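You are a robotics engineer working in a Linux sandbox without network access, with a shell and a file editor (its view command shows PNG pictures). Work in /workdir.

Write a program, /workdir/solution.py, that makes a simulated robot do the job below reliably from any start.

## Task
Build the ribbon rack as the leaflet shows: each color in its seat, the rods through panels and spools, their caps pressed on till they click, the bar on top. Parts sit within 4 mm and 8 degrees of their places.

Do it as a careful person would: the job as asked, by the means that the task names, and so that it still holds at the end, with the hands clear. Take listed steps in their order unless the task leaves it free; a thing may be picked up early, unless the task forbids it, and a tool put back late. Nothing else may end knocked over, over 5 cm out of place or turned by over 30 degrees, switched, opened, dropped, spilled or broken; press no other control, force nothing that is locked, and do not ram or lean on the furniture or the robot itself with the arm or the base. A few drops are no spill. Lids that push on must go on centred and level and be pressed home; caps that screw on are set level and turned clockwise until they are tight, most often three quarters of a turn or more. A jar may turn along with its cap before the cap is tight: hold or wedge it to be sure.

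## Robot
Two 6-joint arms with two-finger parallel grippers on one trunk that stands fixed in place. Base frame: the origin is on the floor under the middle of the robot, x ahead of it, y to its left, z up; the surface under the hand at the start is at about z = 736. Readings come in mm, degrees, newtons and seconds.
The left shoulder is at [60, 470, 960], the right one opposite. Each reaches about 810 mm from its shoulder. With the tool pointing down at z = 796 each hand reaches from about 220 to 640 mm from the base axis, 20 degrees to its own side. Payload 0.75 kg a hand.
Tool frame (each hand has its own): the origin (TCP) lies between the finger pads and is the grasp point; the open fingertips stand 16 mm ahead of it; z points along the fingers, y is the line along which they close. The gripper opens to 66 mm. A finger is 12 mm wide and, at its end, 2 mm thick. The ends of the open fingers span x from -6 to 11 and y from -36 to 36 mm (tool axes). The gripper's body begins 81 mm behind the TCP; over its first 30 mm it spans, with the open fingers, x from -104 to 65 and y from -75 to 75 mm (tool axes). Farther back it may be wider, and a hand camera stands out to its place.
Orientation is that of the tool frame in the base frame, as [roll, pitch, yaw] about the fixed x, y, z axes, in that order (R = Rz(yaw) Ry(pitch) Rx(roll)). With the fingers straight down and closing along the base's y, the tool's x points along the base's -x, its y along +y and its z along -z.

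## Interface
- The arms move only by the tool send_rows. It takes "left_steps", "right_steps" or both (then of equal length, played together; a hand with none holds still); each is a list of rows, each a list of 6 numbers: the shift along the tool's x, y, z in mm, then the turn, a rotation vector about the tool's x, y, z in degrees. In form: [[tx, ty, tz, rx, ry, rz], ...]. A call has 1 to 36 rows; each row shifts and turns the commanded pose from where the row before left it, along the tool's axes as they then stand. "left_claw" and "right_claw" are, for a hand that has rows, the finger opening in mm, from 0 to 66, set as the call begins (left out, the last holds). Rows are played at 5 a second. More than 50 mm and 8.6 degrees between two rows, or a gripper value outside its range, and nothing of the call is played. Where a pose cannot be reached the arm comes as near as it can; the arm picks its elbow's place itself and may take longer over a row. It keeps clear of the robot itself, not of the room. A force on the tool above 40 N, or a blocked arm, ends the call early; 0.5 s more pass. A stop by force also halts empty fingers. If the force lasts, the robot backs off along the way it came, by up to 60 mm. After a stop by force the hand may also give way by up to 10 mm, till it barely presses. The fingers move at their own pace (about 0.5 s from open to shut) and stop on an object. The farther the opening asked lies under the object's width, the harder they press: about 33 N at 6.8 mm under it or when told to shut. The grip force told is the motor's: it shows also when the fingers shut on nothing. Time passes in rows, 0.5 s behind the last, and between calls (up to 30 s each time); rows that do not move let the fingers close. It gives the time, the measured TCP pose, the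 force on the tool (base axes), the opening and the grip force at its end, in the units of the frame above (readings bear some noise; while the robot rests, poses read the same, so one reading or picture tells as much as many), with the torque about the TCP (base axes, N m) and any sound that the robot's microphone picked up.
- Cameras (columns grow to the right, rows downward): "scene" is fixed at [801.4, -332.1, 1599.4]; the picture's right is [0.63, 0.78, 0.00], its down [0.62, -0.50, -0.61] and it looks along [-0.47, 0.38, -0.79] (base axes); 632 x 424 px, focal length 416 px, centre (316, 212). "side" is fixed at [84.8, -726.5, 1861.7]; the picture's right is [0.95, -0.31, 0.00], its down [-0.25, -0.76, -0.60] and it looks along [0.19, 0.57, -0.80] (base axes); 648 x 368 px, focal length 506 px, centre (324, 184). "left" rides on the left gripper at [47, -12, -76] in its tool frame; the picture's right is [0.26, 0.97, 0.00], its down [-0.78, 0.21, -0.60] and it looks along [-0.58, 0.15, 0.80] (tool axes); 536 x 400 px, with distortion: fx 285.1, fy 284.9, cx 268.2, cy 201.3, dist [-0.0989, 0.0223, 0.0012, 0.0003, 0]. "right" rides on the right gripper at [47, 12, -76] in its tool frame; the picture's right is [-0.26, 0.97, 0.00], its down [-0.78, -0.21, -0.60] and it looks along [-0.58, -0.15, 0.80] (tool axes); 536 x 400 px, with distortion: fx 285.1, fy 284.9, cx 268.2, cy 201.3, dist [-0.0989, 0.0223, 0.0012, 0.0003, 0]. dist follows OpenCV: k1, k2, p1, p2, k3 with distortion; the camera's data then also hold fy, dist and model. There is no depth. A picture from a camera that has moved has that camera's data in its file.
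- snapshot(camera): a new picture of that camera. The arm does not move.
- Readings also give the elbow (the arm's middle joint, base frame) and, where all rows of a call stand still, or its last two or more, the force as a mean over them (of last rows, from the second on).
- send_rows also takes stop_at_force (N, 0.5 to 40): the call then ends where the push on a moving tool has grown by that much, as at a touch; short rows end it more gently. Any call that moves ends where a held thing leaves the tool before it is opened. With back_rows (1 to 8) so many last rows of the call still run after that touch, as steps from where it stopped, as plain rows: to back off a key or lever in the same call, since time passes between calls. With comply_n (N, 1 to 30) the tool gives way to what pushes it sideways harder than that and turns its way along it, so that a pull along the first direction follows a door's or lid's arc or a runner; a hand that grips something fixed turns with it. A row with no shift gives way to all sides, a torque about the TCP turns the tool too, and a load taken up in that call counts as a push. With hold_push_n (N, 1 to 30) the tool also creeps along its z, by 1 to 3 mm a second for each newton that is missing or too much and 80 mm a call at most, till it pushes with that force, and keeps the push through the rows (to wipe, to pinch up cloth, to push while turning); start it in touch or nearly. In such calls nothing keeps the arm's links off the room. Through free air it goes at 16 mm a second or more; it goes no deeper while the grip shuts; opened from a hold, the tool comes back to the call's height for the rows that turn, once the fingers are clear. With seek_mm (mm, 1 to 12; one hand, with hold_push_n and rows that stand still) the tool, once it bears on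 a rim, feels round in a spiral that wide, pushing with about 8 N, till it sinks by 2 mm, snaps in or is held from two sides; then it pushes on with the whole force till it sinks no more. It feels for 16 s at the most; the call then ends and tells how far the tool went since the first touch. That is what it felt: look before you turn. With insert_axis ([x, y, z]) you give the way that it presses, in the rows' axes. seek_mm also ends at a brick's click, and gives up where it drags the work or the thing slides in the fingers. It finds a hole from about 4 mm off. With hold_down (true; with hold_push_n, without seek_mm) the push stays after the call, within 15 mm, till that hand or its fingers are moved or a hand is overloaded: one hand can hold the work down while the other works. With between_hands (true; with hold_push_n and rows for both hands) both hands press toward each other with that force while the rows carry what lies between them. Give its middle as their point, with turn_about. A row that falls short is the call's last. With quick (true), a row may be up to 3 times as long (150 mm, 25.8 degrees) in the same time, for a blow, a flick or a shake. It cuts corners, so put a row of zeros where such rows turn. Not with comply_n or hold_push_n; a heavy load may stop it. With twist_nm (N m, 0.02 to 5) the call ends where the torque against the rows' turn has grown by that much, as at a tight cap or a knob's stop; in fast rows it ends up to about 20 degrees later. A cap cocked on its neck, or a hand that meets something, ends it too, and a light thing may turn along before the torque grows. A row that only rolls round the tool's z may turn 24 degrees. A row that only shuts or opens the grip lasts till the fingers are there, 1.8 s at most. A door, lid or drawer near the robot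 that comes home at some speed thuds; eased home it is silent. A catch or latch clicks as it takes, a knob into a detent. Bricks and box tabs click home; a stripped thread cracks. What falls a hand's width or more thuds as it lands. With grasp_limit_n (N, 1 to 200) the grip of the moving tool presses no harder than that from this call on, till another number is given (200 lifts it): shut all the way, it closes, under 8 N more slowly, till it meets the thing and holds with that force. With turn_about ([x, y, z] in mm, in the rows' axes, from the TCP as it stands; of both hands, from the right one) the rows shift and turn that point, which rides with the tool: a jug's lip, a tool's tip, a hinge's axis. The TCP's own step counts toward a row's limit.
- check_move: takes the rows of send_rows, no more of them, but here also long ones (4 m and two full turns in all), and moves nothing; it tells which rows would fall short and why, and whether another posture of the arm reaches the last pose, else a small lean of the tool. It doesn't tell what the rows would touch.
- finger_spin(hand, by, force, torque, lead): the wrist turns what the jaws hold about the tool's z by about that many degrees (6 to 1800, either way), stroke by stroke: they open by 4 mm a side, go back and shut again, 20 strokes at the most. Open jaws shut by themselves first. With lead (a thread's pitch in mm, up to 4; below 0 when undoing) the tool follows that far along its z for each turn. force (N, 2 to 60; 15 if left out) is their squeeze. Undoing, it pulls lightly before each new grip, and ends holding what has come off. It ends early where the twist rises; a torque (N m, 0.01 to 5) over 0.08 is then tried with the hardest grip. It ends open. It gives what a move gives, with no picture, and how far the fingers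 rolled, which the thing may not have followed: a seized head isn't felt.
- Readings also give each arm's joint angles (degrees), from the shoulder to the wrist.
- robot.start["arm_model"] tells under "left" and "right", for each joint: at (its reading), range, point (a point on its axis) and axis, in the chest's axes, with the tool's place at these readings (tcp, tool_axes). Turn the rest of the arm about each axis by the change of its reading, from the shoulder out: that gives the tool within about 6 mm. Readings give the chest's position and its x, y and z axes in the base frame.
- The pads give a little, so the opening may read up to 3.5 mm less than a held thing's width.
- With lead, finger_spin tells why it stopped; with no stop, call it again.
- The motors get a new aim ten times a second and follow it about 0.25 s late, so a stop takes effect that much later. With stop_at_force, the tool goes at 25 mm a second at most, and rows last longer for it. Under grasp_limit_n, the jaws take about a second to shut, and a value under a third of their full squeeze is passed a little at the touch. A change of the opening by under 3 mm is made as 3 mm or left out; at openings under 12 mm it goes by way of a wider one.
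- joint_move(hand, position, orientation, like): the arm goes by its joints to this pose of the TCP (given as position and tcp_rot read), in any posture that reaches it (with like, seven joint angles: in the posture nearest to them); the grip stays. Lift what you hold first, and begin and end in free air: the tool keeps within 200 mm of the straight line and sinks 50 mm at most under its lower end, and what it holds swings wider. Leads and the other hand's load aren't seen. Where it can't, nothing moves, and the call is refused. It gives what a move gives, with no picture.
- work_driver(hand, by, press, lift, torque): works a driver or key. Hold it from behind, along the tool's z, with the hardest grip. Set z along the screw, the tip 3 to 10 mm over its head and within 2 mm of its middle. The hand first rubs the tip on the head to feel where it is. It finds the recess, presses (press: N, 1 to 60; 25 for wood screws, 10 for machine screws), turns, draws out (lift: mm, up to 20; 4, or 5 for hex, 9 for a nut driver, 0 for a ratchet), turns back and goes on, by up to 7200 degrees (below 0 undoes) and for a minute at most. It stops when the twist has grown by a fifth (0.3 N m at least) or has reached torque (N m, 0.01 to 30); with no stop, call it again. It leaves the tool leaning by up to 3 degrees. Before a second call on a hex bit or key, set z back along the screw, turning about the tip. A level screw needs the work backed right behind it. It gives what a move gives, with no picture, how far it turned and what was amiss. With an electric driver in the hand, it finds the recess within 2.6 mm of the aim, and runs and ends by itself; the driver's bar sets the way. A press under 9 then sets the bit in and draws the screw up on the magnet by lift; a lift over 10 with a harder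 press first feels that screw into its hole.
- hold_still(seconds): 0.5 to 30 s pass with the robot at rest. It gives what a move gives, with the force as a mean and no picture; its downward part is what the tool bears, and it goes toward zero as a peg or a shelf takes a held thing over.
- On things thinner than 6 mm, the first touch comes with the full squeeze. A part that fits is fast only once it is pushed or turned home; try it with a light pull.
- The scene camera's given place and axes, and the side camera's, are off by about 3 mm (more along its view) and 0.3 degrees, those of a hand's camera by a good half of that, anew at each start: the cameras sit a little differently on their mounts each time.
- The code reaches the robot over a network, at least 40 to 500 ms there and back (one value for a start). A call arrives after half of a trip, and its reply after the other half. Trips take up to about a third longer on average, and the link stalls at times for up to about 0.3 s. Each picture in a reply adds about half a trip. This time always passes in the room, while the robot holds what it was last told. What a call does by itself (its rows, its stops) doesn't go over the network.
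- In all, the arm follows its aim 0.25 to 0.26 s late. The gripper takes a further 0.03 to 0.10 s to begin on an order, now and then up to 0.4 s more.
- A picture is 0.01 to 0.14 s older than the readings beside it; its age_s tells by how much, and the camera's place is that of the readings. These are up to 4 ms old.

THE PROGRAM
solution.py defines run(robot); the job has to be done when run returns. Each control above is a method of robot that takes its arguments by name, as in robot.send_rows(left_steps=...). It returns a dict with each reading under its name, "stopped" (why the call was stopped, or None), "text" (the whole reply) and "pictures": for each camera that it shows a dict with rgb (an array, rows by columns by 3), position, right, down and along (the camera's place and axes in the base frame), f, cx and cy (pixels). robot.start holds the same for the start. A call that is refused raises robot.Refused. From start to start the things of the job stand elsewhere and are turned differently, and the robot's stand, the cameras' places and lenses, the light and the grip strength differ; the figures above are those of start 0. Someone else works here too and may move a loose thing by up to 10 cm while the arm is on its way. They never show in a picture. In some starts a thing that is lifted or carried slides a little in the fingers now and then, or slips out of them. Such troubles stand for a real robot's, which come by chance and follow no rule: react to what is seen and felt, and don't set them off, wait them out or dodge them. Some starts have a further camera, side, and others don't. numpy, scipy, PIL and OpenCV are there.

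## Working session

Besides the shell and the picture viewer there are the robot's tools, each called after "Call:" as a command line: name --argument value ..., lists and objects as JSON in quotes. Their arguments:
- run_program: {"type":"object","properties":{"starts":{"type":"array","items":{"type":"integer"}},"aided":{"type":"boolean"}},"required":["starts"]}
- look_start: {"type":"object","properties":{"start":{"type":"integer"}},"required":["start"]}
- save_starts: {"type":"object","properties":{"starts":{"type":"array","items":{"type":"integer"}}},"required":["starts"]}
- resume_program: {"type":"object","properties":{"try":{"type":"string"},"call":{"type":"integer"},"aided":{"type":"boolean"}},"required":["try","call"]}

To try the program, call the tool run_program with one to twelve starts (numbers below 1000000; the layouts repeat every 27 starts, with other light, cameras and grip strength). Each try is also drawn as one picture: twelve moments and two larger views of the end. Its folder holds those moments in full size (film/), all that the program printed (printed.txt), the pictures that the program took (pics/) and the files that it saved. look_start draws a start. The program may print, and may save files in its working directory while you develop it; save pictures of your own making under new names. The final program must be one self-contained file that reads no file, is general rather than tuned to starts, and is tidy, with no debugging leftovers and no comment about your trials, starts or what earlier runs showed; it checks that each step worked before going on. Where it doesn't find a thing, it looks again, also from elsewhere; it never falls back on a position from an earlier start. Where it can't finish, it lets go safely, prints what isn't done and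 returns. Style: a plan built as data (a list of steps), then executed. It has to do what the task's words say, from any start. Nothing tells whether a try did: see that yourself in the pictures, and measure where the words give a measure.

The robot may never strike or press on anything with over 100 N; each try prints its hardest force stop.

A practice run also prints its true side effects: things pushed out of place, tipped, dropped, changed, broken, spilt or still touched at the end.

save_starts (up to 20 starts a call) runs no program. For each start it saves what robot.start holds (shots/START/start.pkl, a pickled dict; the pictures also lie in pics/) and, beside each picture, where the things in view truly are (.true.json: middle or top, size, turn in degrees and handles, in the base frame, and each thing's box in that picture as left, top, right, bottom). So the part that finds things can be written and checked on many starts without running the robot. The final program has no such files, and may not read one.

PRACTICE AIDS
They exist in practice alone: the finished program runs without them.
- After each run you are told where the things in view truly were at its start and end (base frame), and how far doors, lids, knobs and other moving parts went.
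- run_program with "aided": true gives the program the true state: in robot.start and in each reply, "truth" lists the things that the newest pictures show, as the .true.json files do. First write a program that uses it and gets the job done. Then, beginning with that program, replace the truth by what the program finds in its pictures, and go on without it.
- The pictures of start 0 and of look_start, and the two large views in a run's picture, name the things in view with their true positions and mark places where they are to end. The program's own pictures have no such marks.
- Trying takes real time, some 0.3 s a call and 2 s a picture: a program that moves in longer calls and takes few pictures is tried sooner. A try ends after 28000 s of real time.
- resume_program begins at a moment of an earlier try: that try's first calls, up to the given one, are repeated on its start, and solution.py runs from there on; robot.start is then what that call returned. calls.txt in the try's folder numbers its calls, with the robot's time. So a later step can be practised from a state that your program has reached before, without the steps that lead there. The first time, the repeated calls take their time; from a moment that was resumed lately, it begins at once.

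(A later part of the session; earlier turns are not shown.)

```bash
cd /workdir/dev; grep -E "STEP|choice|seated|stage|CAUGHT|TROUBLE|REPLY|Error|rummage|hold|meeting|grasp|in hand|align|pursue first panel" ../runs/040_start43/log.txt | cut -c1-110 | sed 's/  */ /g' | head -50
```

```text
[335] STEP 11 set_in ['first panel'] real 681 t 630.80
[343] rummage first panel 0.26 157 [499.92 -98.7 764.64] [-0.06 -0.11 0.99]
[349] rummage first panel 0.27 158 [ 497.05 -100.97 765.59] [-0.07 0.06 1. ]
[355] rummage first panel 0.25 155 [ 554.23 -444.2 762. ] [-0.05 -0.04 1. ]
[361] rummage first panel 0.63 149 [392.33 14.72 764.22] [-1. -0.01 -0.04]
[361] hold 2.52 (1 0 4)
[363] pursue first panel [0.91 0.91] 0.93 [2.89 2.05 2.63 0.45 1.09 0.86]
[363] pursue first panel [0.89 0.89] 0.88 [ 0.34 -0.05 0.06 0.02 -0.07 -0.01]
[365] pursue first panel [0.63 0.63] 0.76 [-0.35 -0.05 0.39 -0.12 0.14 0.31]
[366] align [0.83 0.83 2.03] [ 0.83 0.83 -2.03]
[367] align [0.48 0.78 2.04] [ 0.48 0.78 -2.04]
[368] align [0.33 0.43 2.09] [ 0.33 0.43 -2.09]
[369] align [0.24 0.15 0.53] [ 0.24 -0.15 -0.53]
[370] grasp first panel 48.80 32.60
[372] pursue first panel [0.73 0.73 2. ] 0.63 [-0.1 -0.14 2.17 -0.19 -0.04 0.54]
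[372] in hand [-0.09 -0.14 2.16 -0.19 -0.05 0.54]
[372] meeting 13.24 -12.50 [90. 30. 0.] [-0. -0. -1.] [ -0. -29. 67.]
[374] pursue first panel [0.79 0.79 0. ] 0.63 [ 0.82 -0.15 -0.08 0.17 2.13 -0.13]
[376] pursue first panel [0.79 0.79 0. ] 0.67 [-0.55 0.9 -0.05 0.1 0.4 -0.09]
[376] pursue first panel [0.78 0.78] 0.67 [-0.03 0.06 -0.03 -0. 0.04 -0.01]
[378] pursue first panel [0.87 0.87 0. ] 0.67 [-0.28 0.24 -0.27 0.01 0.17 0.17]
[379] align [0.39 0.35 0.41] [-0.39 0.35 0.41]
[380] grasp first panel 8.80 33.30
[385] pursue first panel [0.87 0.87 0. ] 0.61 [ 0.45 -0.74 -0.61 -0.21 -0.27 -0.28]
[385] choice 0.02 left base [-75.5 0. 18.6] lean 0.34
[388] pursue first panel [0.67 0.67 2. ] 0.89 [-0.44 0.8 1.58 0.42 -0.43 -0.01]
[389] pursue first panel [0.91 0.91 0. ] 0.61 [-0.22 -0.24 -0.14 0.08 0.51 0.47]
[391] pursue first panel [0.71 0.71 2. ] 0.63 [ 0.03 0.08 0.35 0.04 -0.01 0.02]
[392] pursue first panel [0.91 0.91 0. ] 0.61 [-0.01 -0.04 -0.05 -0.02 0.03 -0.02]
[393] align [0.52 0.14 0.25] [0.52 0.14 0.16]
[395] pursue first panel [0.69 0.69 2. ] 0.54 [-0.1 0.31 0.07 0.13 -0.06 -0.02]
[396] pursue first panel [0.89 0.89 0. ] 0.58 [-0.04 -0.1 -0.08 -0.13 0.13 -0.02]
[396] stage 9 [0.81 0.06 8.83] [ 0.27 -0.27 -0.03]
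[398] pursue first panel [0.45 0.45 2. ] 0.53 [-0.02 0.29 0.24 0. -0.04 -0. ]
[399] pursue first panel [0.88 0.88 0. ] 0.57 [-0.1 -0.12 -0.03 -0.04 0.11 -0.03]
[399] stage -0.50 [ 0.11 -0.28 0.67] [ 0.13 -0.06 0.15]
[403] pursue first panel [0.74 0.74] 0.62 [ 0.04 -0.08 -0.03 -0.01 0.06 0.3 ]
[403] seated first panel [-0.04 0.08 -0.03] 0.31 (0.74 0.62) (0.88 1.00)
```

```bash
cd /workdir/dev && ls && wc -l src/*.py && cat mk.sh && cat wrap.py
```

```text
a5.py
a6.py
armfit.py
ba.py
ba_state.pkl
cams82.pkl
dims.json
e1.py
e2.py
e3.py
e4.py
e5.py
e6.py
e7.py
e8.py
e9.py
edges.py
f1.py
f2.py
f3.py
f4.py
f5.py
fing.json
fing.py
kin.py
kp.py
kp2.py
lib.py
lk.py
meas0.py
mk.sh
mkck.py
o1.txt
o2.py
o2.txt
o3.py
o4.py
o5.py
o6.py
old_choose_handover.py
old_reach_handover.py
old_skills.py
ortho.py
pm.py
q1.py
q2.py
q2b.py
q3.py
q4.py
q5.py
q6.py
q7.py
q8.py
q9.py
src
src_bak10
src_bak3
src_bak4
src_bak5
src_bak6
src_bak7
src_bak8
src_bak9
sub.py
t_aw.py
t_bar.py
t_bare.py
t_cal.py
t_cap.py
t_col.py
t_colour.py
t_dim.py
t_entry.py
t_fallen.py
t_find.py
t_find2.py
t_fit.py
t_handy.py
t_held.py
t_hp.py
t_hp2.py
t_hp3.py
t_judge.py
t_lo.py
t_mask.py
t_p2.py
t_plan.py
t_rod.py
t_s4.py
t_sc.py
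t_search.py
t_side.py
t_slide.py
t_sq.py
t_top.py
t_v.py
t_v2.py
util.py
wrap.py
x1.py
x2.py
x3.py
x4.py
x5.py
x6.py
x_common.py
zm.py
    91 src/00_head.py
    75 src/10_solids.py
   133 src/20_kit.py
   183 src/30_picture.py
    55 src/40_kin.py
   176 src/50_world.py
   261 src/60_sight.py
    84 src/70_drive.py
   109 src/72_reach.py
    89 src/75_body.py
   239 src/80_moves.py
   185 src/82_choose.py
   343 src/85_build.py
    45 src/90_plan.py
  2068 total
#!/bin/bash
# mk.sh LAST [RESUME] [SKIP]
cd /workdir/dev; (cat src/*.py wrap.py; echo "LAST=${1:-99}; RESUME='${2:+/workdir/runs/$2}'; SKIP=[${3}]; DROPS={${4}}; GO_ON=bool(DROPS); ATTEMPTS=4 if GO_ON else ATTEMPTS") > ../solution.py; python -m py_compile ../solution.py
[ -n "$2" ] && python -c "import pickle;print('call',pickle.load(open('/workdir/runs/$2','rb'))[1])"; true


# ======================= development wrapper =======================
import pickle, time, os, json, traceback, zlib
np.set_printoptions(precision=2, suppress=True, linewidth=220)
class _Proxy:
    def __init__(s, robot): s.r = robot; s.n = 0; s.start = robot.start; s.Refused = robot.Refused; s.truth = robot.start.get('truth')
    def __getattr__(s, k):
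        f = getattr(s.r, k)
        def g(**a):
            s.n += 1; out = f(**a)
            if out.get('truth'): s.truth = out['truth']
            if k == 'snapshot': s.pic = out['pictures'][a['camera']]
            else:
                extra = {x: out[x] for x in out if 'sound' in x or 'heard' in x}
                if out['stopped'] or extra or 'reach' in out['text']: note('REPLY', out['stopped'], extra, [l for l in out['text'].split('\n') if not l.startswith(('left', 'right', 'chest', 't:', 'truth'))])
            return out
        return g
_LOG = open('log.txt', 'w'); _P = [None]; _T0 = time.time()
def note(*a):
    f = lambda x: ('%.2f' % x) if isinstance(x, (float, np.floating)) else '(' + ' '.join(map(f, x)) + ')' if isinstance(x, tuple) else str(x)
    print('[%d]' % (_P[0].n if _P[0] else 0), *map(f, a), file=_LOG, flush=True)
_snap = Body.snapshot
def _snapshot(self, camera):
    s = _snap(self, camera); os.makedirs('looks', exist_ok=True)
    d = dict(self.robot.pic); d['rgb'] = cv2.imencode('.png', np.asarray(d['rgb']))[1]
    open('looks/%04d.pkl' % self.robot.n, 'wb').write(zlib.compress(pickle.dumps((camera, d, vars(self.world), self.robot.truth)), 1))
    return s
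Body.snapshot = _snapshot
_follow = Body.follow
def _f(self, hand, waypoints, pace, *a, **k):
    for n in self.world.things(hand):
        if pace == FAST and n in DROPS:
            path = paced(hand, [self.world.joints[hand], *waypoints], 3); _follow(self, hand, list(path[:2 + int(len(path) * DROPS.pop(n) * (0.6 + 0.8 * (self.reply['t'] * 1.37 % 1)))]), pace)
            note('DROP', n, self.world.pose(n)[:3, 3]); self.set_claw(hand, self.world.opening[hand] + 8); self.set_claw(hand, 0); raise Trouble('dropped for a test')
    q0 = self.world.joints[hand]; r = _follow(self, hand, waypoints, pace, *a, **k); q = self.world.joints[hand]
    note('  mv', hand[0], self.world.pose(hand)[:3, 3].round(1), 'dq', (waypoints[-1] - q0) / DEG, 'short', (waypoints[-1] - q) / DEG, 'F', self.reply[hand + '_ft_force'], 'w', self.world.opening[hand])
    return r
Body.follow = _f
def run(robot):
    P = _P[0] = _Proxy(robot); first = 0
    if RESUME:
        first, P.n, w, d, rest = pickle.load(open(RESUME, 'rb'))
        b = Builder.__new__(Builder); vars(b).update(rest); b.robot = P; b.world = World(); vars(b.world).update(w); b.drives = {}
        for h in HANDS: b.drives[h] = Drive.__new__(Drive); vars(b.drives[h]).update(d[h])
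        b._read(robot.start)
    else: b = Builder(P)
    i = -1
    try:
        for i, (action, *details) in enumerate(PLAN):
            if i < first or i in SKIP: continue
            pickle.dump((i, P.n, vars(b.world), {h: vars(b.drives[h]) for h in HANDS}, {k: v for k, v in vars(b).items() if k not in ('robot', 'world', 'drives', 'reply')}), open('ck%02d.pkl' % i, 'wb'))
            if i > LAST: break
            note('STEP', i, action, details[:1], 'real %.0f' % (time.time() - _T0), 't', b.reply['t'])
            try: b.carry_out(action, *details)
            except Trouble as e:
                if not GO_ON: raise
                note('FAILED', e); print('FAILED', e); b.world.put(details[0], 'table', shift(0, 2000), SEATED)
        else:
            pickle.dump((i + 1, P.n, vars(b.world), {h: vars(b.drives[h]) for h in HANDS}, {k: v for k, v in vars(b).items() if k not in ('robot', 'world', 'drives', 'reply')}), open('ck%02d.pkl' % (i + 1), 'wb'))
    except Exception:
        note(traceback.format_exc()); print('step', i, traceback.format_exc().strip().split('\n')[-1][:200])
    if LAST > 50:
        try: b.stand_clear()
        except Exception: note(traceback.format_exc()); print('stand_clear failed')
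    note('END real %.0f' % (time.time() - _T0))
WEAK = []
_pt = Builder.press_together
def _p(self, cap, *a):
    global PRESSES
    keep = PRESSES
    if cap in WEAK: PRESSES = PRESSES[:3]; WEAK.remove(cap)
    try: _pt(self, cap, *a)
    finally: PRESSES = keep
Builder.press_together = _p
```

```bash
cd /workdir/dev && cat src/00_head.py src/10_solids.py src/20_kit.py src/30_picture.py
```

```text
"""Builds the ribbon rack with two soft arms.

The cameras' pictures are matched against models of the parts; one Kalman filter holds the places of
all things together with the errors of the arms and the cameras. The job is the list PLAN at the end
of this file. Lengths are in mm, angles in radians, forces in N.
"""
import collections
import contextlib
import copy
import functools
import itertools

import cv2
import numpy as np
from scipy.spatial import ConvexHull, KDTree
from scipy.spatial.transform import Rotation

DEG = np.pi / 180
X, Y, Z = np.eye(3)
HANDS = ("left", "right")


class Trouble(Exception):
    """A step did not work out."""


# ---------------------------------------------------------------------------------------------------
# Rigid motions

def unit(v):
    return v / np.maximum(np.linalg.norm(v, axis=-1, keepdims=True), 1e-12)


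def skew(v):
    return np.array([[0, -v[2], v[1]], [v[2], 0, -v[0]], [-v[1], v[0], 0]], float)


def shift(x=0.0, y=0.0, z=0.0):
    pose = np.eye(4)
    pose[:3, 3] = x, y, z
    return pose


def turn(axis, angle):
    k, pose = skew(axis), np.eye(4)
    pose[:3, :3] += np.sin(angle) * k + (1 - np.cos(angle)) * k @ k
    return pose


def inverse(pose):
    back = np.eye(4)
    back[:3, :3] = pose[:3, :3].T
    back[:3, 3] = -pose[:3, 3] @ pose[:3, :3]
    return back


def apply(pose, points):
    return np.asarray(points, float) @ pose[:3, :3].T + pose[:3, 3]


def from_step(step):
    """The pose that a shift followed by a rotation vector leads to."""
    pose = turn(unit(np.asarray(step[3:], float)), np.linalg.norm(step[3:]))
    pose[:3, 3] = step[:3]
    return pose


def step_between(a, b):
    """The shift and rotation vector that lead from pose a to pose b, in the axes of a."""
    between = inverse(a) @ b
    return np.r_[between[:3, 3], Rotation.from_matrix(between[:3, :3]).as_rotvec()]


def gap_between(a, b):
    """Distance and angle between two poses."""
    step = step_between(a, b)
    return np.linalg.norm(step[:3]), np.linalg.norm(step[3:])


def adjoint(pose):
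    """Maps a small step in the axes of the pose to the same motion in the axes that it is given in."""
    out = np.zeros((6, 6))
    out[:3, :3] = out[3:, 3:] = pose[:3, :3]
    out[:3, 3:] = skew(pose[:3, 3]) @ pose[:3, :3]
    return out


def heading(pose):
    return np.arctan2(pose[1, 0], pose[0, 0])


# ---------------------------------------------------------------------------------------------------
# Shapes

class Solid:
    """A convex solid spanned by parallel polygons with equally many corners."""

    def __init__(self, rings, stuff):
        rings = np.array(rings, float)
        nexts, count = np.roll(rings, -1, 1), rings.shape[1]
        self.stuff = stuff
        self.corners = np.vstack(rings)
        self.middle = self.corners.mean(0)
        self.radius = np.linalg.norm(self.corners - self.middle, axis=1).max()
        lid = np.cross(*(rings[0, 1:3] - rings[0, 0]))
        normals = unit(np.vstack([lid, *np.cross(nexts[1:] - rings[:-1], rings[1:] - nexts[:-1]), lid]))
        on_face = np.vstack([rings[0, 0], *rings[:-1], rings[-1, 0]])
        self.normals = normals * np.sign(np.sum(normals * (on_face - self.middle), 1))[:, None]
        self.offsets = np.sum(self.normals * on_face, 1)
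        faces = np.pad(self.normals, ((count - 1, count - 1), (0, 0)), "edge").reshape(-1, count, 3)
        around = np.stack([rings, nexts, faces[:-1], faces[1:]], 2)
        along = np.stack([rings[:-1], rings[1:], faces[1:-1], np.roll(faces[1:-1], 1, 1)], 2)
        self.edges = np.vstack([*around, *along])

    def hit(self, eye, rays):
        """Where unit rays from the eye enter the solid (infinite if they miss), and the normals there."""
        slopes = rays @ self.normals.T
        slopes[np.abs(slopes) < 1e-9] = 1e-9
        reach = (self.offsets - self.normals @ eye) / slopes
        entries = np.where(slopes < 0, reach, -np.inf)
        face = entries.argmax(1)
        entry = entries[np.arange(len(rays)), face]
        leave = np.where(slopes > 0, reach, np.inf).min(1)
        return np.where((entry < leave) & (entry > 0), entry, np.inf), self.normals[face]


def prism(x0, x1, outline, stuff):
    return Solid([[(x, y, z) for y, z in outline] for x in (x0, x1)], stuff)


def box(xs, ys, zs, stuff):
    return prism(*xs, [(ys[0], zs[0]), (ys[1], zs[0]), (ys[1], zs[1]), (ys[0], zs[1])], stuff)


def lathed(profile, stuff, y=0.0, z=0.0):
    """A round solid along x from its (x, radius) profile, with polygons of the same mean radius."""
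    count = 32 if profile[0][1] > 12 else 20
    angles = np.arange(count) * 2 * np.pi / count
    circle = np.c_[0 * angles, np.cos(angles), np.sin(angles)] * (1 + (np.pi / count) ** 2 / 4)
    return Solid([circle * radius + (x, y, z) for x, radius in profile], stuff)


def drum(x0, x1, radius, stuff, y=0.0, z=0.0):
    return lathed([(x0, radius), (x1, radius)], stuff, y, z)


def knob(x0, x1, radius, rounding, stuff):
    """A drum whose edge at x1 is rounded."""
    return lathed([(x0, radius)] + [(x1 + np.sign(x0 - x1) * rounding * (1 - np.sin(angle)),
                                     radius - rounding * (1 - np.cos(angle)))
                                    for angle in np.linspace(0, np.pi / 2, 5)], stuff)


class Shape:
    """Solids that move together. Stress tells how much each edge counts; 'bulk' solids only hide others."""

    def __init__(self, solids):
        self.solids = solids
        self.middles = np.array([s.middle for s in solids])
        self.radii = np.array([s.radius for s in solids])
        self.corners = np.vstack([s.corners for s in solids])
        self.edges = np.vstack([s.edges for s in solids])
        self.stress = np.concatenate([[float(s.stuff != "bulk")] * len(s.edges) for s in solids])
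        self.sharp = np.sum(self.edges[:, 2] * self.edges[:, 3], 1) < np.cos(25 * DEG)


# ---------------------------------------------------------------------------------------------------
# The kit. Round parts have their axis along x; holders have their origin on the table.

COLOURS = dict(  # as multiples of the table's grey
    table=(1, 1, 1), oak=(1.04, .79, .54), pine=(1, .8, .56), white=(.88, .84, .76), slate=(.42, .43, .47),
    bore=(.25, .21, .17), slot=(.45, .3, .17), finger=(.16, .15, .13), bulk=(.16, .15, .13), cap=(.3, .62, .58),
    red=(.85, .21, .16), orange=(1.15, .6, .17), yellow=(1.1, .9, .15), green=(.39, .73, .31),
    blue=(.26, .44, .87), purple=(.53, .29, .67), pink=(1.18, .72, .83), teal=(.2, .61, .58),
    brown=(.6, .35, .2), black=(.2, .18, .17), coal=(.26, .26, .26), flange=(.88, .84, .76), paper=(1.4, 1.4, 1.4))
STUFFS = list(COLOURS)
TABLE, BULK = STUFFS.index("table"), STUFFS.index("bulk")
PAINTED = [number for number, stuff in enumerate(STUFFS) if stuff not in ("bore", "slot", "finger", "flange")]
TABLE_LEVEL, DARK_LEVEL = 140.0, 8.0
LOG_COLOURS = np.log(np.array(list(COLOURS.values())) * TABLE_LEVEL + DARK_LEVEL)

PLATE_TOP, ROW_Y, SEAT_PITCH, PANEL_X = 18.0, 36.0, 26.2, 75.5
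HOLE_Z, NOTCH_Z, PANEL_TOP, TENON_LENGTH = 22.8, 67.0, 81.0, 15.0
ROD_LENGTH, HEAD_LENGTH, CAP_LENGTH, BAR_NOTCH = 172.0, 17.4, 17.0, 6.0
PANEL_Z, AXIS_Z, DIVIDER_HEIGHT, CAP_X, CAP_BORE = 18.6, 41.4, 14.0, 92.6, 8.0


def seats(y, z, count, height, stuff):
    """Two sloping rails with dividers between them."""
    rail, end = ((10.4, 0), (20.3, 0), (20.3, 7.3), (17.2, 7.3)), count * SEAT_PITCH / 2 + 1.4
    ridge = ((-1.5, 0), (1.5, 0), (1.5, height - 4), (0.5, height), (-0.5, height), (-1.5, height - 4))
    return ([prism(-end, end, [(y + side * a, z + b) for a, b in rail], stuff) for side in (-1, 1)]
            + [Solid([[(x + a, y + side * 14, z + b) for a, b in ridge] for side in (-1, 1)], stuff)
               for x in (np.arange(count + 1) - count / 2) * SEAT_PITCH])


def base_shape():
    solids = [box((-100, 100), (-70, 70), (0, PLATE_TOP), "oak")]
    for side in (-1, 1):
        solids.append(box(side * PANEL_X + np.r_[-5.75, 5.75], (-25.8, 25.8), (17, PLATE_TOP + 0.02), "slot"))
        solids += seats(side * ROW_Y, PLATE_TOP, 5, DIVIDER_HEIGHT, "pine")
    return Shape(solids)


def spool_shape(colour):
    return Shape([drum(-10.4, 10.4, 21.7, colour), drum(-11.1, -9.7, 23, "flange"), drum(9.7, 11.1, 23, "flange"),
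                  drum(-11.12, 11.12, 16.8, colour), drum(-11.14, 11.14, 9.5, "flange"),
                  drum(-11.16, 11.16, 6.2, "bore")])


def panel_shape():
    outline = [(-66, 0), (66, 0), (66, 45.3), (40.5, NOTCH_Z), (-40.5, NOTCH_Z), (-66, 45.3)]
    solids = [prism(-5, 5, outline, "white"), box((-5, 5), (-25, 25), (-TENON_LENGTH, 0), "white")]
    for side in (-1, 1):
        ear = [(side * y, z) for y, z in ((6.75, NOTCH_Z), (40.5, NOTCH_Z), (24, PANEL_TOP), (6.75, PANEL_TOP))]
        solids += [prism(-5, 5, ear, "white"), drum(-5.02, 5.02, 4.5, "bore", side * ROW_Y, HOLE_Z)]
    return Shape(solids)


def rod_shape():
    shape = Shape([knob(0, -HEAD_LENGTH, 11, 2.5, "pine"),
                   lathed([(-1, 3.9), (ROD_LENGTH - 5.5, 3.9), (ROD_LENGTH, 1.7)], "pine")])
    shape.stress[shape.edges[:, 0, 0] > ROD_LENGTH - 6] = 8  # seen from the head, only the tip shows the tilt
    return shape


def cap_shape():
    return Shape([knob(-CAP_LENGTH / 2, CAP_LENGTH / 2, 11, 2.7, "cap"), drum(-8.52, 0, 4, "finger")])


def bar_shape():
    feet = ((-94, -PANEL_X - 5.8), (5.8 - PANEL_X, PANEL_X - 5.8), (PANEL_X + 5.8, 94))
    return Shape([box((-94, 94), (-6, 6), (BAR_NOTCH, 18), "oak")]
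                 + [box(xs, (-6, 6), (0, BAR_NOTCH), "oak") for xs in feet])


def tray_shape():
    return Shape([box((-123, 123), (-24, 24), (0, 5), "coal")] + seats(0, 5, 9, 7.5, "coal"))


def stand_shape():
    return Shape([box((-25, 75), (-60, 60), (0, 17.5), "slate"), box((75, 165), (-60, 60), (0, 7), "slate")]
                 + [box((120.5, 148.5), (y - 1.5, y + 1.5), (7, 10), "slate") for y in (-38.5, -19.5, 19.5, 38.5)])


def cradle_shape():
    return Shape([box((-7.2, 163.5), (-40, 40), (0, 4.6), "slate")]
                 + [box((x - 4, x + 4), ys, (4.6, 21.8), "slate") for x in (16, 140.7)
                    for ys in ((-40, -30), (-22, 22), (30, 40))])


def printer_shape():
    return Shape([box((-55, 55), (-60, 60), (0, 70), "slate"), box((-87, 33), (-40, 40), (70, 71), "paper")])


@functools.lru_cache
def finger_shape(opening):
    """Both fingers in the tool's axes, from sections given as (z, least x, most x, inner face, outer face)."""
    def piece(side, stuff, *sections):
        return Solid([[(x, side * (opening / 2 + y), z) for x, y in ((a, near), (b, near), (b, far), (a, far))]
                      for z, a, b, near, far in sections], stuff)

    widest = (-41, -32, 33, 5, 27)
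    return Shape([solid for side in (-1, 1) for solid in (
        piece(side, "finger", (16, -0.8, 9.6, 0, 0.3), (-20, -13.4, 15.7, 3.4, 19.5)),
        piece(side, "bulk", (-15, -14, 17, 2.7, 19), widest),
        piece(side, "bulk", widest, (-72, -28, 28, 7, 32)))])


def tray(*colours):
    return {f"{colour} spool": shift(2 * SEAT_PITCH * (place - 2), 0, 28.5) for place, colour in enumerate(colours)}


PACKING = {  # what stands on the table, with the parts that come in it
    "base": {},
    "first tray": tray("teal", "yellow", "black", "red", "purple"),
    "second tray": tray("green", "brown", "orange", "pink", "blue"),
    "stand": {"first panel": shift(0, 0, 18.4), "second panel": shift(50, 0, 18.4),
              "first cap": shift(134.4, 29, 18.1), "second cap": shift(134.4, -29, 18.1)},
    "cradle": {"first rod": shift(0.8, 25.9, 20.4), "second rod": shift(0.8, -25.9, 20.4)},
    "bar": {},
    "printer": {}}
ROUND = ("spool", "rod", "cap")


def kind_of(name):
    return name.split()[-1]


def shape_of(name):
    makers = dict(base=base_shape, tray=tray_shape, stand=stand_shape, cradle=cradle_shape, bar=bar_shape,
                  printer=printer_shape, panel=panel_shape, rod=rod_shape, cap=cap_shape,
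                  spool=lambda: spool_shape(name.split()[0]))
    return makers[kind_of(name)]()


SHAPES = {name: shape_of(name) for holder, parts in PACKING.items() for name in (holder, *parts)}


# ---------------------------------------------------------------------------------------------------
# Pictures, and the outlines of shapes in them

UNSHADE = np.eye(3) - 0.2  # lets brightness count less than hue


class Picture:
    """One picture with its lens. The camera's axes are x to the right, y down and z along the view."""

    def __init__(self, data):
        self.rgb = cv2.GaussianBlur(np.asarray(data["rgb"], np.float32), (0, 0), 0.7)
        self.size = np.array(self.rgb.shape[1::-1])
        self.focal = np.array([data["f"], data.get("fy", data["f"])], float)
        self.centre = np.array([data["cx"], data["cy"]], float) - 0.5
        self.bend = np.array(data.get("dist", np.zeros(5)), float)
        left, _, right = np.linalg.svd(np.c_[data["right"], data["down"], data["along"]])
        self.told_pose = shift(*data["position"])
        self.told_pose[:3, :3] = left @ right

    def _bent(self, flat):
        k1, k2, p1, p2, k3 = self.bend
        x, y = flat[..., 0], flat[..., 1]
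        r2 = x * x + y * y
        radial = 1 + r2 * (k1 + r2 * (k2 + r2 * k3))
        return np.stack([x * radial + 2 * p1 * x * y + p2 * (r2 + 2 * x * x),
                         y * radial + p1 * (r2 + 2 * y * y) + 2 * p2 * x * y], -1)

    def project(self, points):
        """Pixels of points in the camera's axes; those behind it land far outside the picture."""
        flat = np.clip(points[..., :2] / np.maximum(points[..., 2:], 1e-3), -4, 4)
        return self._bent(flat) * self.focal + self.centre

    def rays(self, pixels):
        wanted = (pixels - self.centre) / self.focal
        flat = wanted.copy()
        for _ in range(8):
            flat += wanted - self._bent(flat)
        return unit(np.concatenate([flat, np.ones_like(flat[..., :1])], -1))

    def shows(self, pixels, border=3):
        return np.all((pixels >= border) & (pixels <= self.size - 1 - border), -1)

    def colours(self, pixels):
        """Colours at a two-dimensional array of pixels."""
        return cv2.remap(self.rgb, pixels.astype(np.float32), None, cv2.INTER_LINEAR,
                         borderMode=cv2.BORDER_REPLICATE)


def cast(scene, rays):
    """Depth, owner, stuff and normal of what rays meet in a scene: a list of (shape, pose in the camera)."""
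    depth = np.full(len(rays), np.inf)
    owner = np.full(len(rays), -1)
    stuff = np.full(len(rays), TABLE)
    normal = np.zeros((len(rays), 3))
    for number, (shape, pose) in enumerate(scene):
        middles = apply(pose, shape.middles)
        slack = np.sum(middles ** 2, 1) - shape.radii ** 2
        near = middles @ rays.T > np.where(slack > 0, np.sqrt(np.abs(slack)), -np.inf)[:, None]
        eye = inverse(pose)[:3, 3]
        for solid, mask in zip(shape.solids, near):
            chosen = np.flatnonzero(mask)
            if len(chosen):
                entry, face = solid.hit(eye, rays[chosen] @ pose[:3, :3])
                closer = entry < depth[chosen]
                chosen = chosen[closer]
                depth[chosen], owner[chosen], stuff[chosen] = entry[closer], number, STUFFS.index(solid.stuff)
                normal[chosen] = face[closer] @ pose[:3, :3].T
    return depth, owner, stuff, normal


class Outline:
    """Points on those edges of a scene that the picture should show, and the edges found near them."""

    def __init__(self, picture, scene, wanted, spacing):
        self.picture = picture
        parts = [self._sample(number, *scene[number], spacing) for number in wanted]
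        self.owner, self.points, self.tangents = map(np.concatenate, zip(*parts))
        self.pixels = picture.project(self.points)
        along = unit(picture.project(self.points + 0.1 * self.tangents) - self.pixels)
        self.across = along[:, ::-1] * (1, -1)
        count = max(1, len(self.pixels))
        self._keep(picture.shows(self.pixels))
        depth, in_front, _, _ = cast(scene, unit(self.points))
        clear = depth > np.linalg.norm(self.points, axis=1) - 0.4
        self.share_in_view = float(np.sum(clear | np.isin(in_front, wanted)) / count)
        self._keep(clear)
        _, owner_a, stuff_a, normal_a = cast(scene, picture.rays(self.pixels - 1.4 * self.across))
        _, owner_b, stuff_b, normal_b = cast(scene, picture.rays(self.pixels + 1.4 * self.across))
        self.contrast = LOG_COLOURS[stuff_b] - LOG_COLOURS[stuff_a]
        self.bold = np.linalg.norm(self.contrast, axis=1) > 0.5
        self.outer = owner_a != owner_b
        differs = (stuff_a != stuff_b) | (np.sum(normal_a * normal_b, 1) < 0.85)
        masked = (stuff_a == BULK) | (stuff_b == BULK)
        self._keep(differs & ~masked & ((owner_a == self.owner) | (owner_b == self.owner)))

    def _keep(self, mask):
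        for name, value in list(vars(self).items()):
            if isinstance(value, np.ndarray):
                setattr(self, name, value[mask])

    def _sample(self, number, shape, pose, spacing):
        starts, ends, face_a, face_b = shape.edges.transpose(1, 0, 2)
        sight = inverse(pose)[:3, 3] - (starts + ends) / 2
        front_a, front_b = np.sum(face_a * sight, 1) > 0, np.sum(face_b * sight, 1) > 0
        seen = (front_a != front_b) | (front_a & shape.sharp)
        lengths = np.linalg.norm(np.cross(ends - starts, sight), axis=1) / np.sum(sight ** 2, 1)
        marks = np.r_[0, np.cumsum(np.minimum(lengths, 2) * seen * shape.stress * self.picture.focal[0] / spacing)]
        at = np.arange(0.5, marks[-1])
        edge = np.searchsorted(marks, at, "right") - 1
        share = (at - marks[edge]) / (marks[edge + 1] - marks[edge])
        run = ends[edge] - starts[edge]
        return np.full(len(at), number), apply(pose, starts[edge] + share[:, None] * run), unit(run) @ pose[:3, :3].T

    def slopes(self):
        """How many pixels each point moves across its edge per small step of its owner, in camera axes."""
        pull = np.stack([np.sum((self.picture.project(self.points + 0.01 * axis) - self.pixels) * self.across, 1)
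                         for axis in np.eye(3)], 1) / 0.01
        return np.c_[pull, np.cross(self.points, pull)]

    def search(self, reach):
        """Offsets (pixels across each edge) of the best edges within reach, and their worth from 0 to 1."""
        steps = np.arange(-reach - 3, reach + 4)
        line = self.pixels[:, None] + steps[None, :, None] * self.across[:, None]
        along = self.across[:, None, ::-1] * (1.5, -1.5)
        one, other = self.picture.colours(line + along), self.picture.colours(line - along)
        profile = (one + other + self.picture.colours(line)) / 3
        rise = np.linalg.norm(profile[:, 3:-1] - profile[:, 1:-3], axis=2)
        before, peak, after = rise[:, :-2], rise[:, 1:-1], rise[:, 2:]
        sideways = np.linalg.norm((one - other)[:, 3:-3], axis=2) / 1.5
        logs = np.log(profile + DARK_LEVEL)
        change = logs[:, 5:-1] - logs[:, 1:-5]
        amount = np.linalg.norm(change, axis=2)
        expected = np.linalg.norm(self.contrast, axis=1)[:, None]
        cosines = [np.sum(unit(change @ lens) * unit(self.contrast @ lens)[:, None], 2) for lens in (np.eye(3), UNSHADE)]
        agreement = np.clip(1.3 * np.maximum(*cosines), 0, 1) ** 2
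        worth = np.where(self.bold[:, None], agreement * np.tanh(amount / (0.3 * expected + 1e-6)) ** 2,
                         0.6 * np.tanh(amount / 0.2) ** 2)
        worth *= np.exp(-(sideways / (0.45 * peak + 1)) ** 2) * np.tanh(peak / 6) ** 2
        worth *= (peak > before) & (peak >= after) & self.picture.shows(line[:, 3:-3], 1)
        offsets = steps[3:-3] + np.clip(0.5 * (before - after) / np.minimum(before - 2 * peak + after, -1e-6), -1, 1)
        best = np.argsort(-worth, 1)[:, :2 + reach // 6]
        return np.take_along_axis(offsets, best, 1), np.take_along_axis(worth, best, 1)


def settle(slopes, offsets, worth, weight, start, blur, final=0.7):
    """The step, in units of its own prior spread, that best lays the outline points on found edges.

    Returns it with the information that the edges gave and how well each point is matched.
    """
    step, eye = start.copy(), np.eye(len(start))
    for sigma in np.r_[np.geomspace(max(blur, final), final, 7), final, final]:
        misses = offsets - (slopes @ step)[:, None]
        votes = worth * np.exp(-0.5 * (misses / sigma) ** 2)
        matched = votes.sum(1)
        aim = np.sum(votes * offsets, 1) / np.maximum(matched, 1e-9)
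        pull = slopes * (weight * matched / (matched + 0.25) / sigma ** 2)[:, None]
        information = pull.T @ slopes
        step = np.linalg.solve(information + eye, pull.T @ aim)
    return step, information, np.minimum(matched, 1)


def best_step(slopes, offsets, worth, weight, random):
    """Like settle, but first tries many steps that the prior allows, so as not to slip by an edge."""
    values, vectors = np.linalg.eigh(slopes.T @ (slopes * weight[:, None]) / weight.sum())
    spreads, modes = np.sqrt(np.abs(values[-8:])), vectors[:, -8:]
    some = random.choice(len(slopes), 250, p=weight / weight.sum())
    moves = (slopes[some] @ modes).astype(np.float32)
    near_offsets, near_worth = offsets[some].astype(np.float32), worth[some].astype(np.float32)
    blur = max(1.2, 0.3 * spreads[-1])
    tries = (1.2 * random.standard_normal((900, len(spreads)))).astype(np.float32)
    while True:
        misses = near_offsets - (tries @ moves.T)[:, :, None]
        fit = (near_worth * np.maximum(0, 1 - (misses / (2 * blur)) ** 2)).max(2).mean(1)
        tries = tries[np.argsort(0.5 * np.sum(tries ** 2, 1) - 2 * weight.sum() * fit)[:30]]
        if blur <= 1.2:
            break
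        scatter = np.minimum(0.6, 0.7 * blur / np.maximum(spreads, 1e-6))
        tries = np.vstack([tries] + [tries + scatter * random.standard_normal(tries.shape) for _ in range(14)])
        tries, blur = tries.astype(np.float32), max(1.2, 0.7 * blur)
    results = [settle(slopes, offsets, worth, weight, modes @ start, 2.0) for start in (tries[0], tries[3], 0 * tries[0])]
    return max(results, key=lambda result: 2 * weight @ result[2] - 0.5 * result[0] @ result[0])
```

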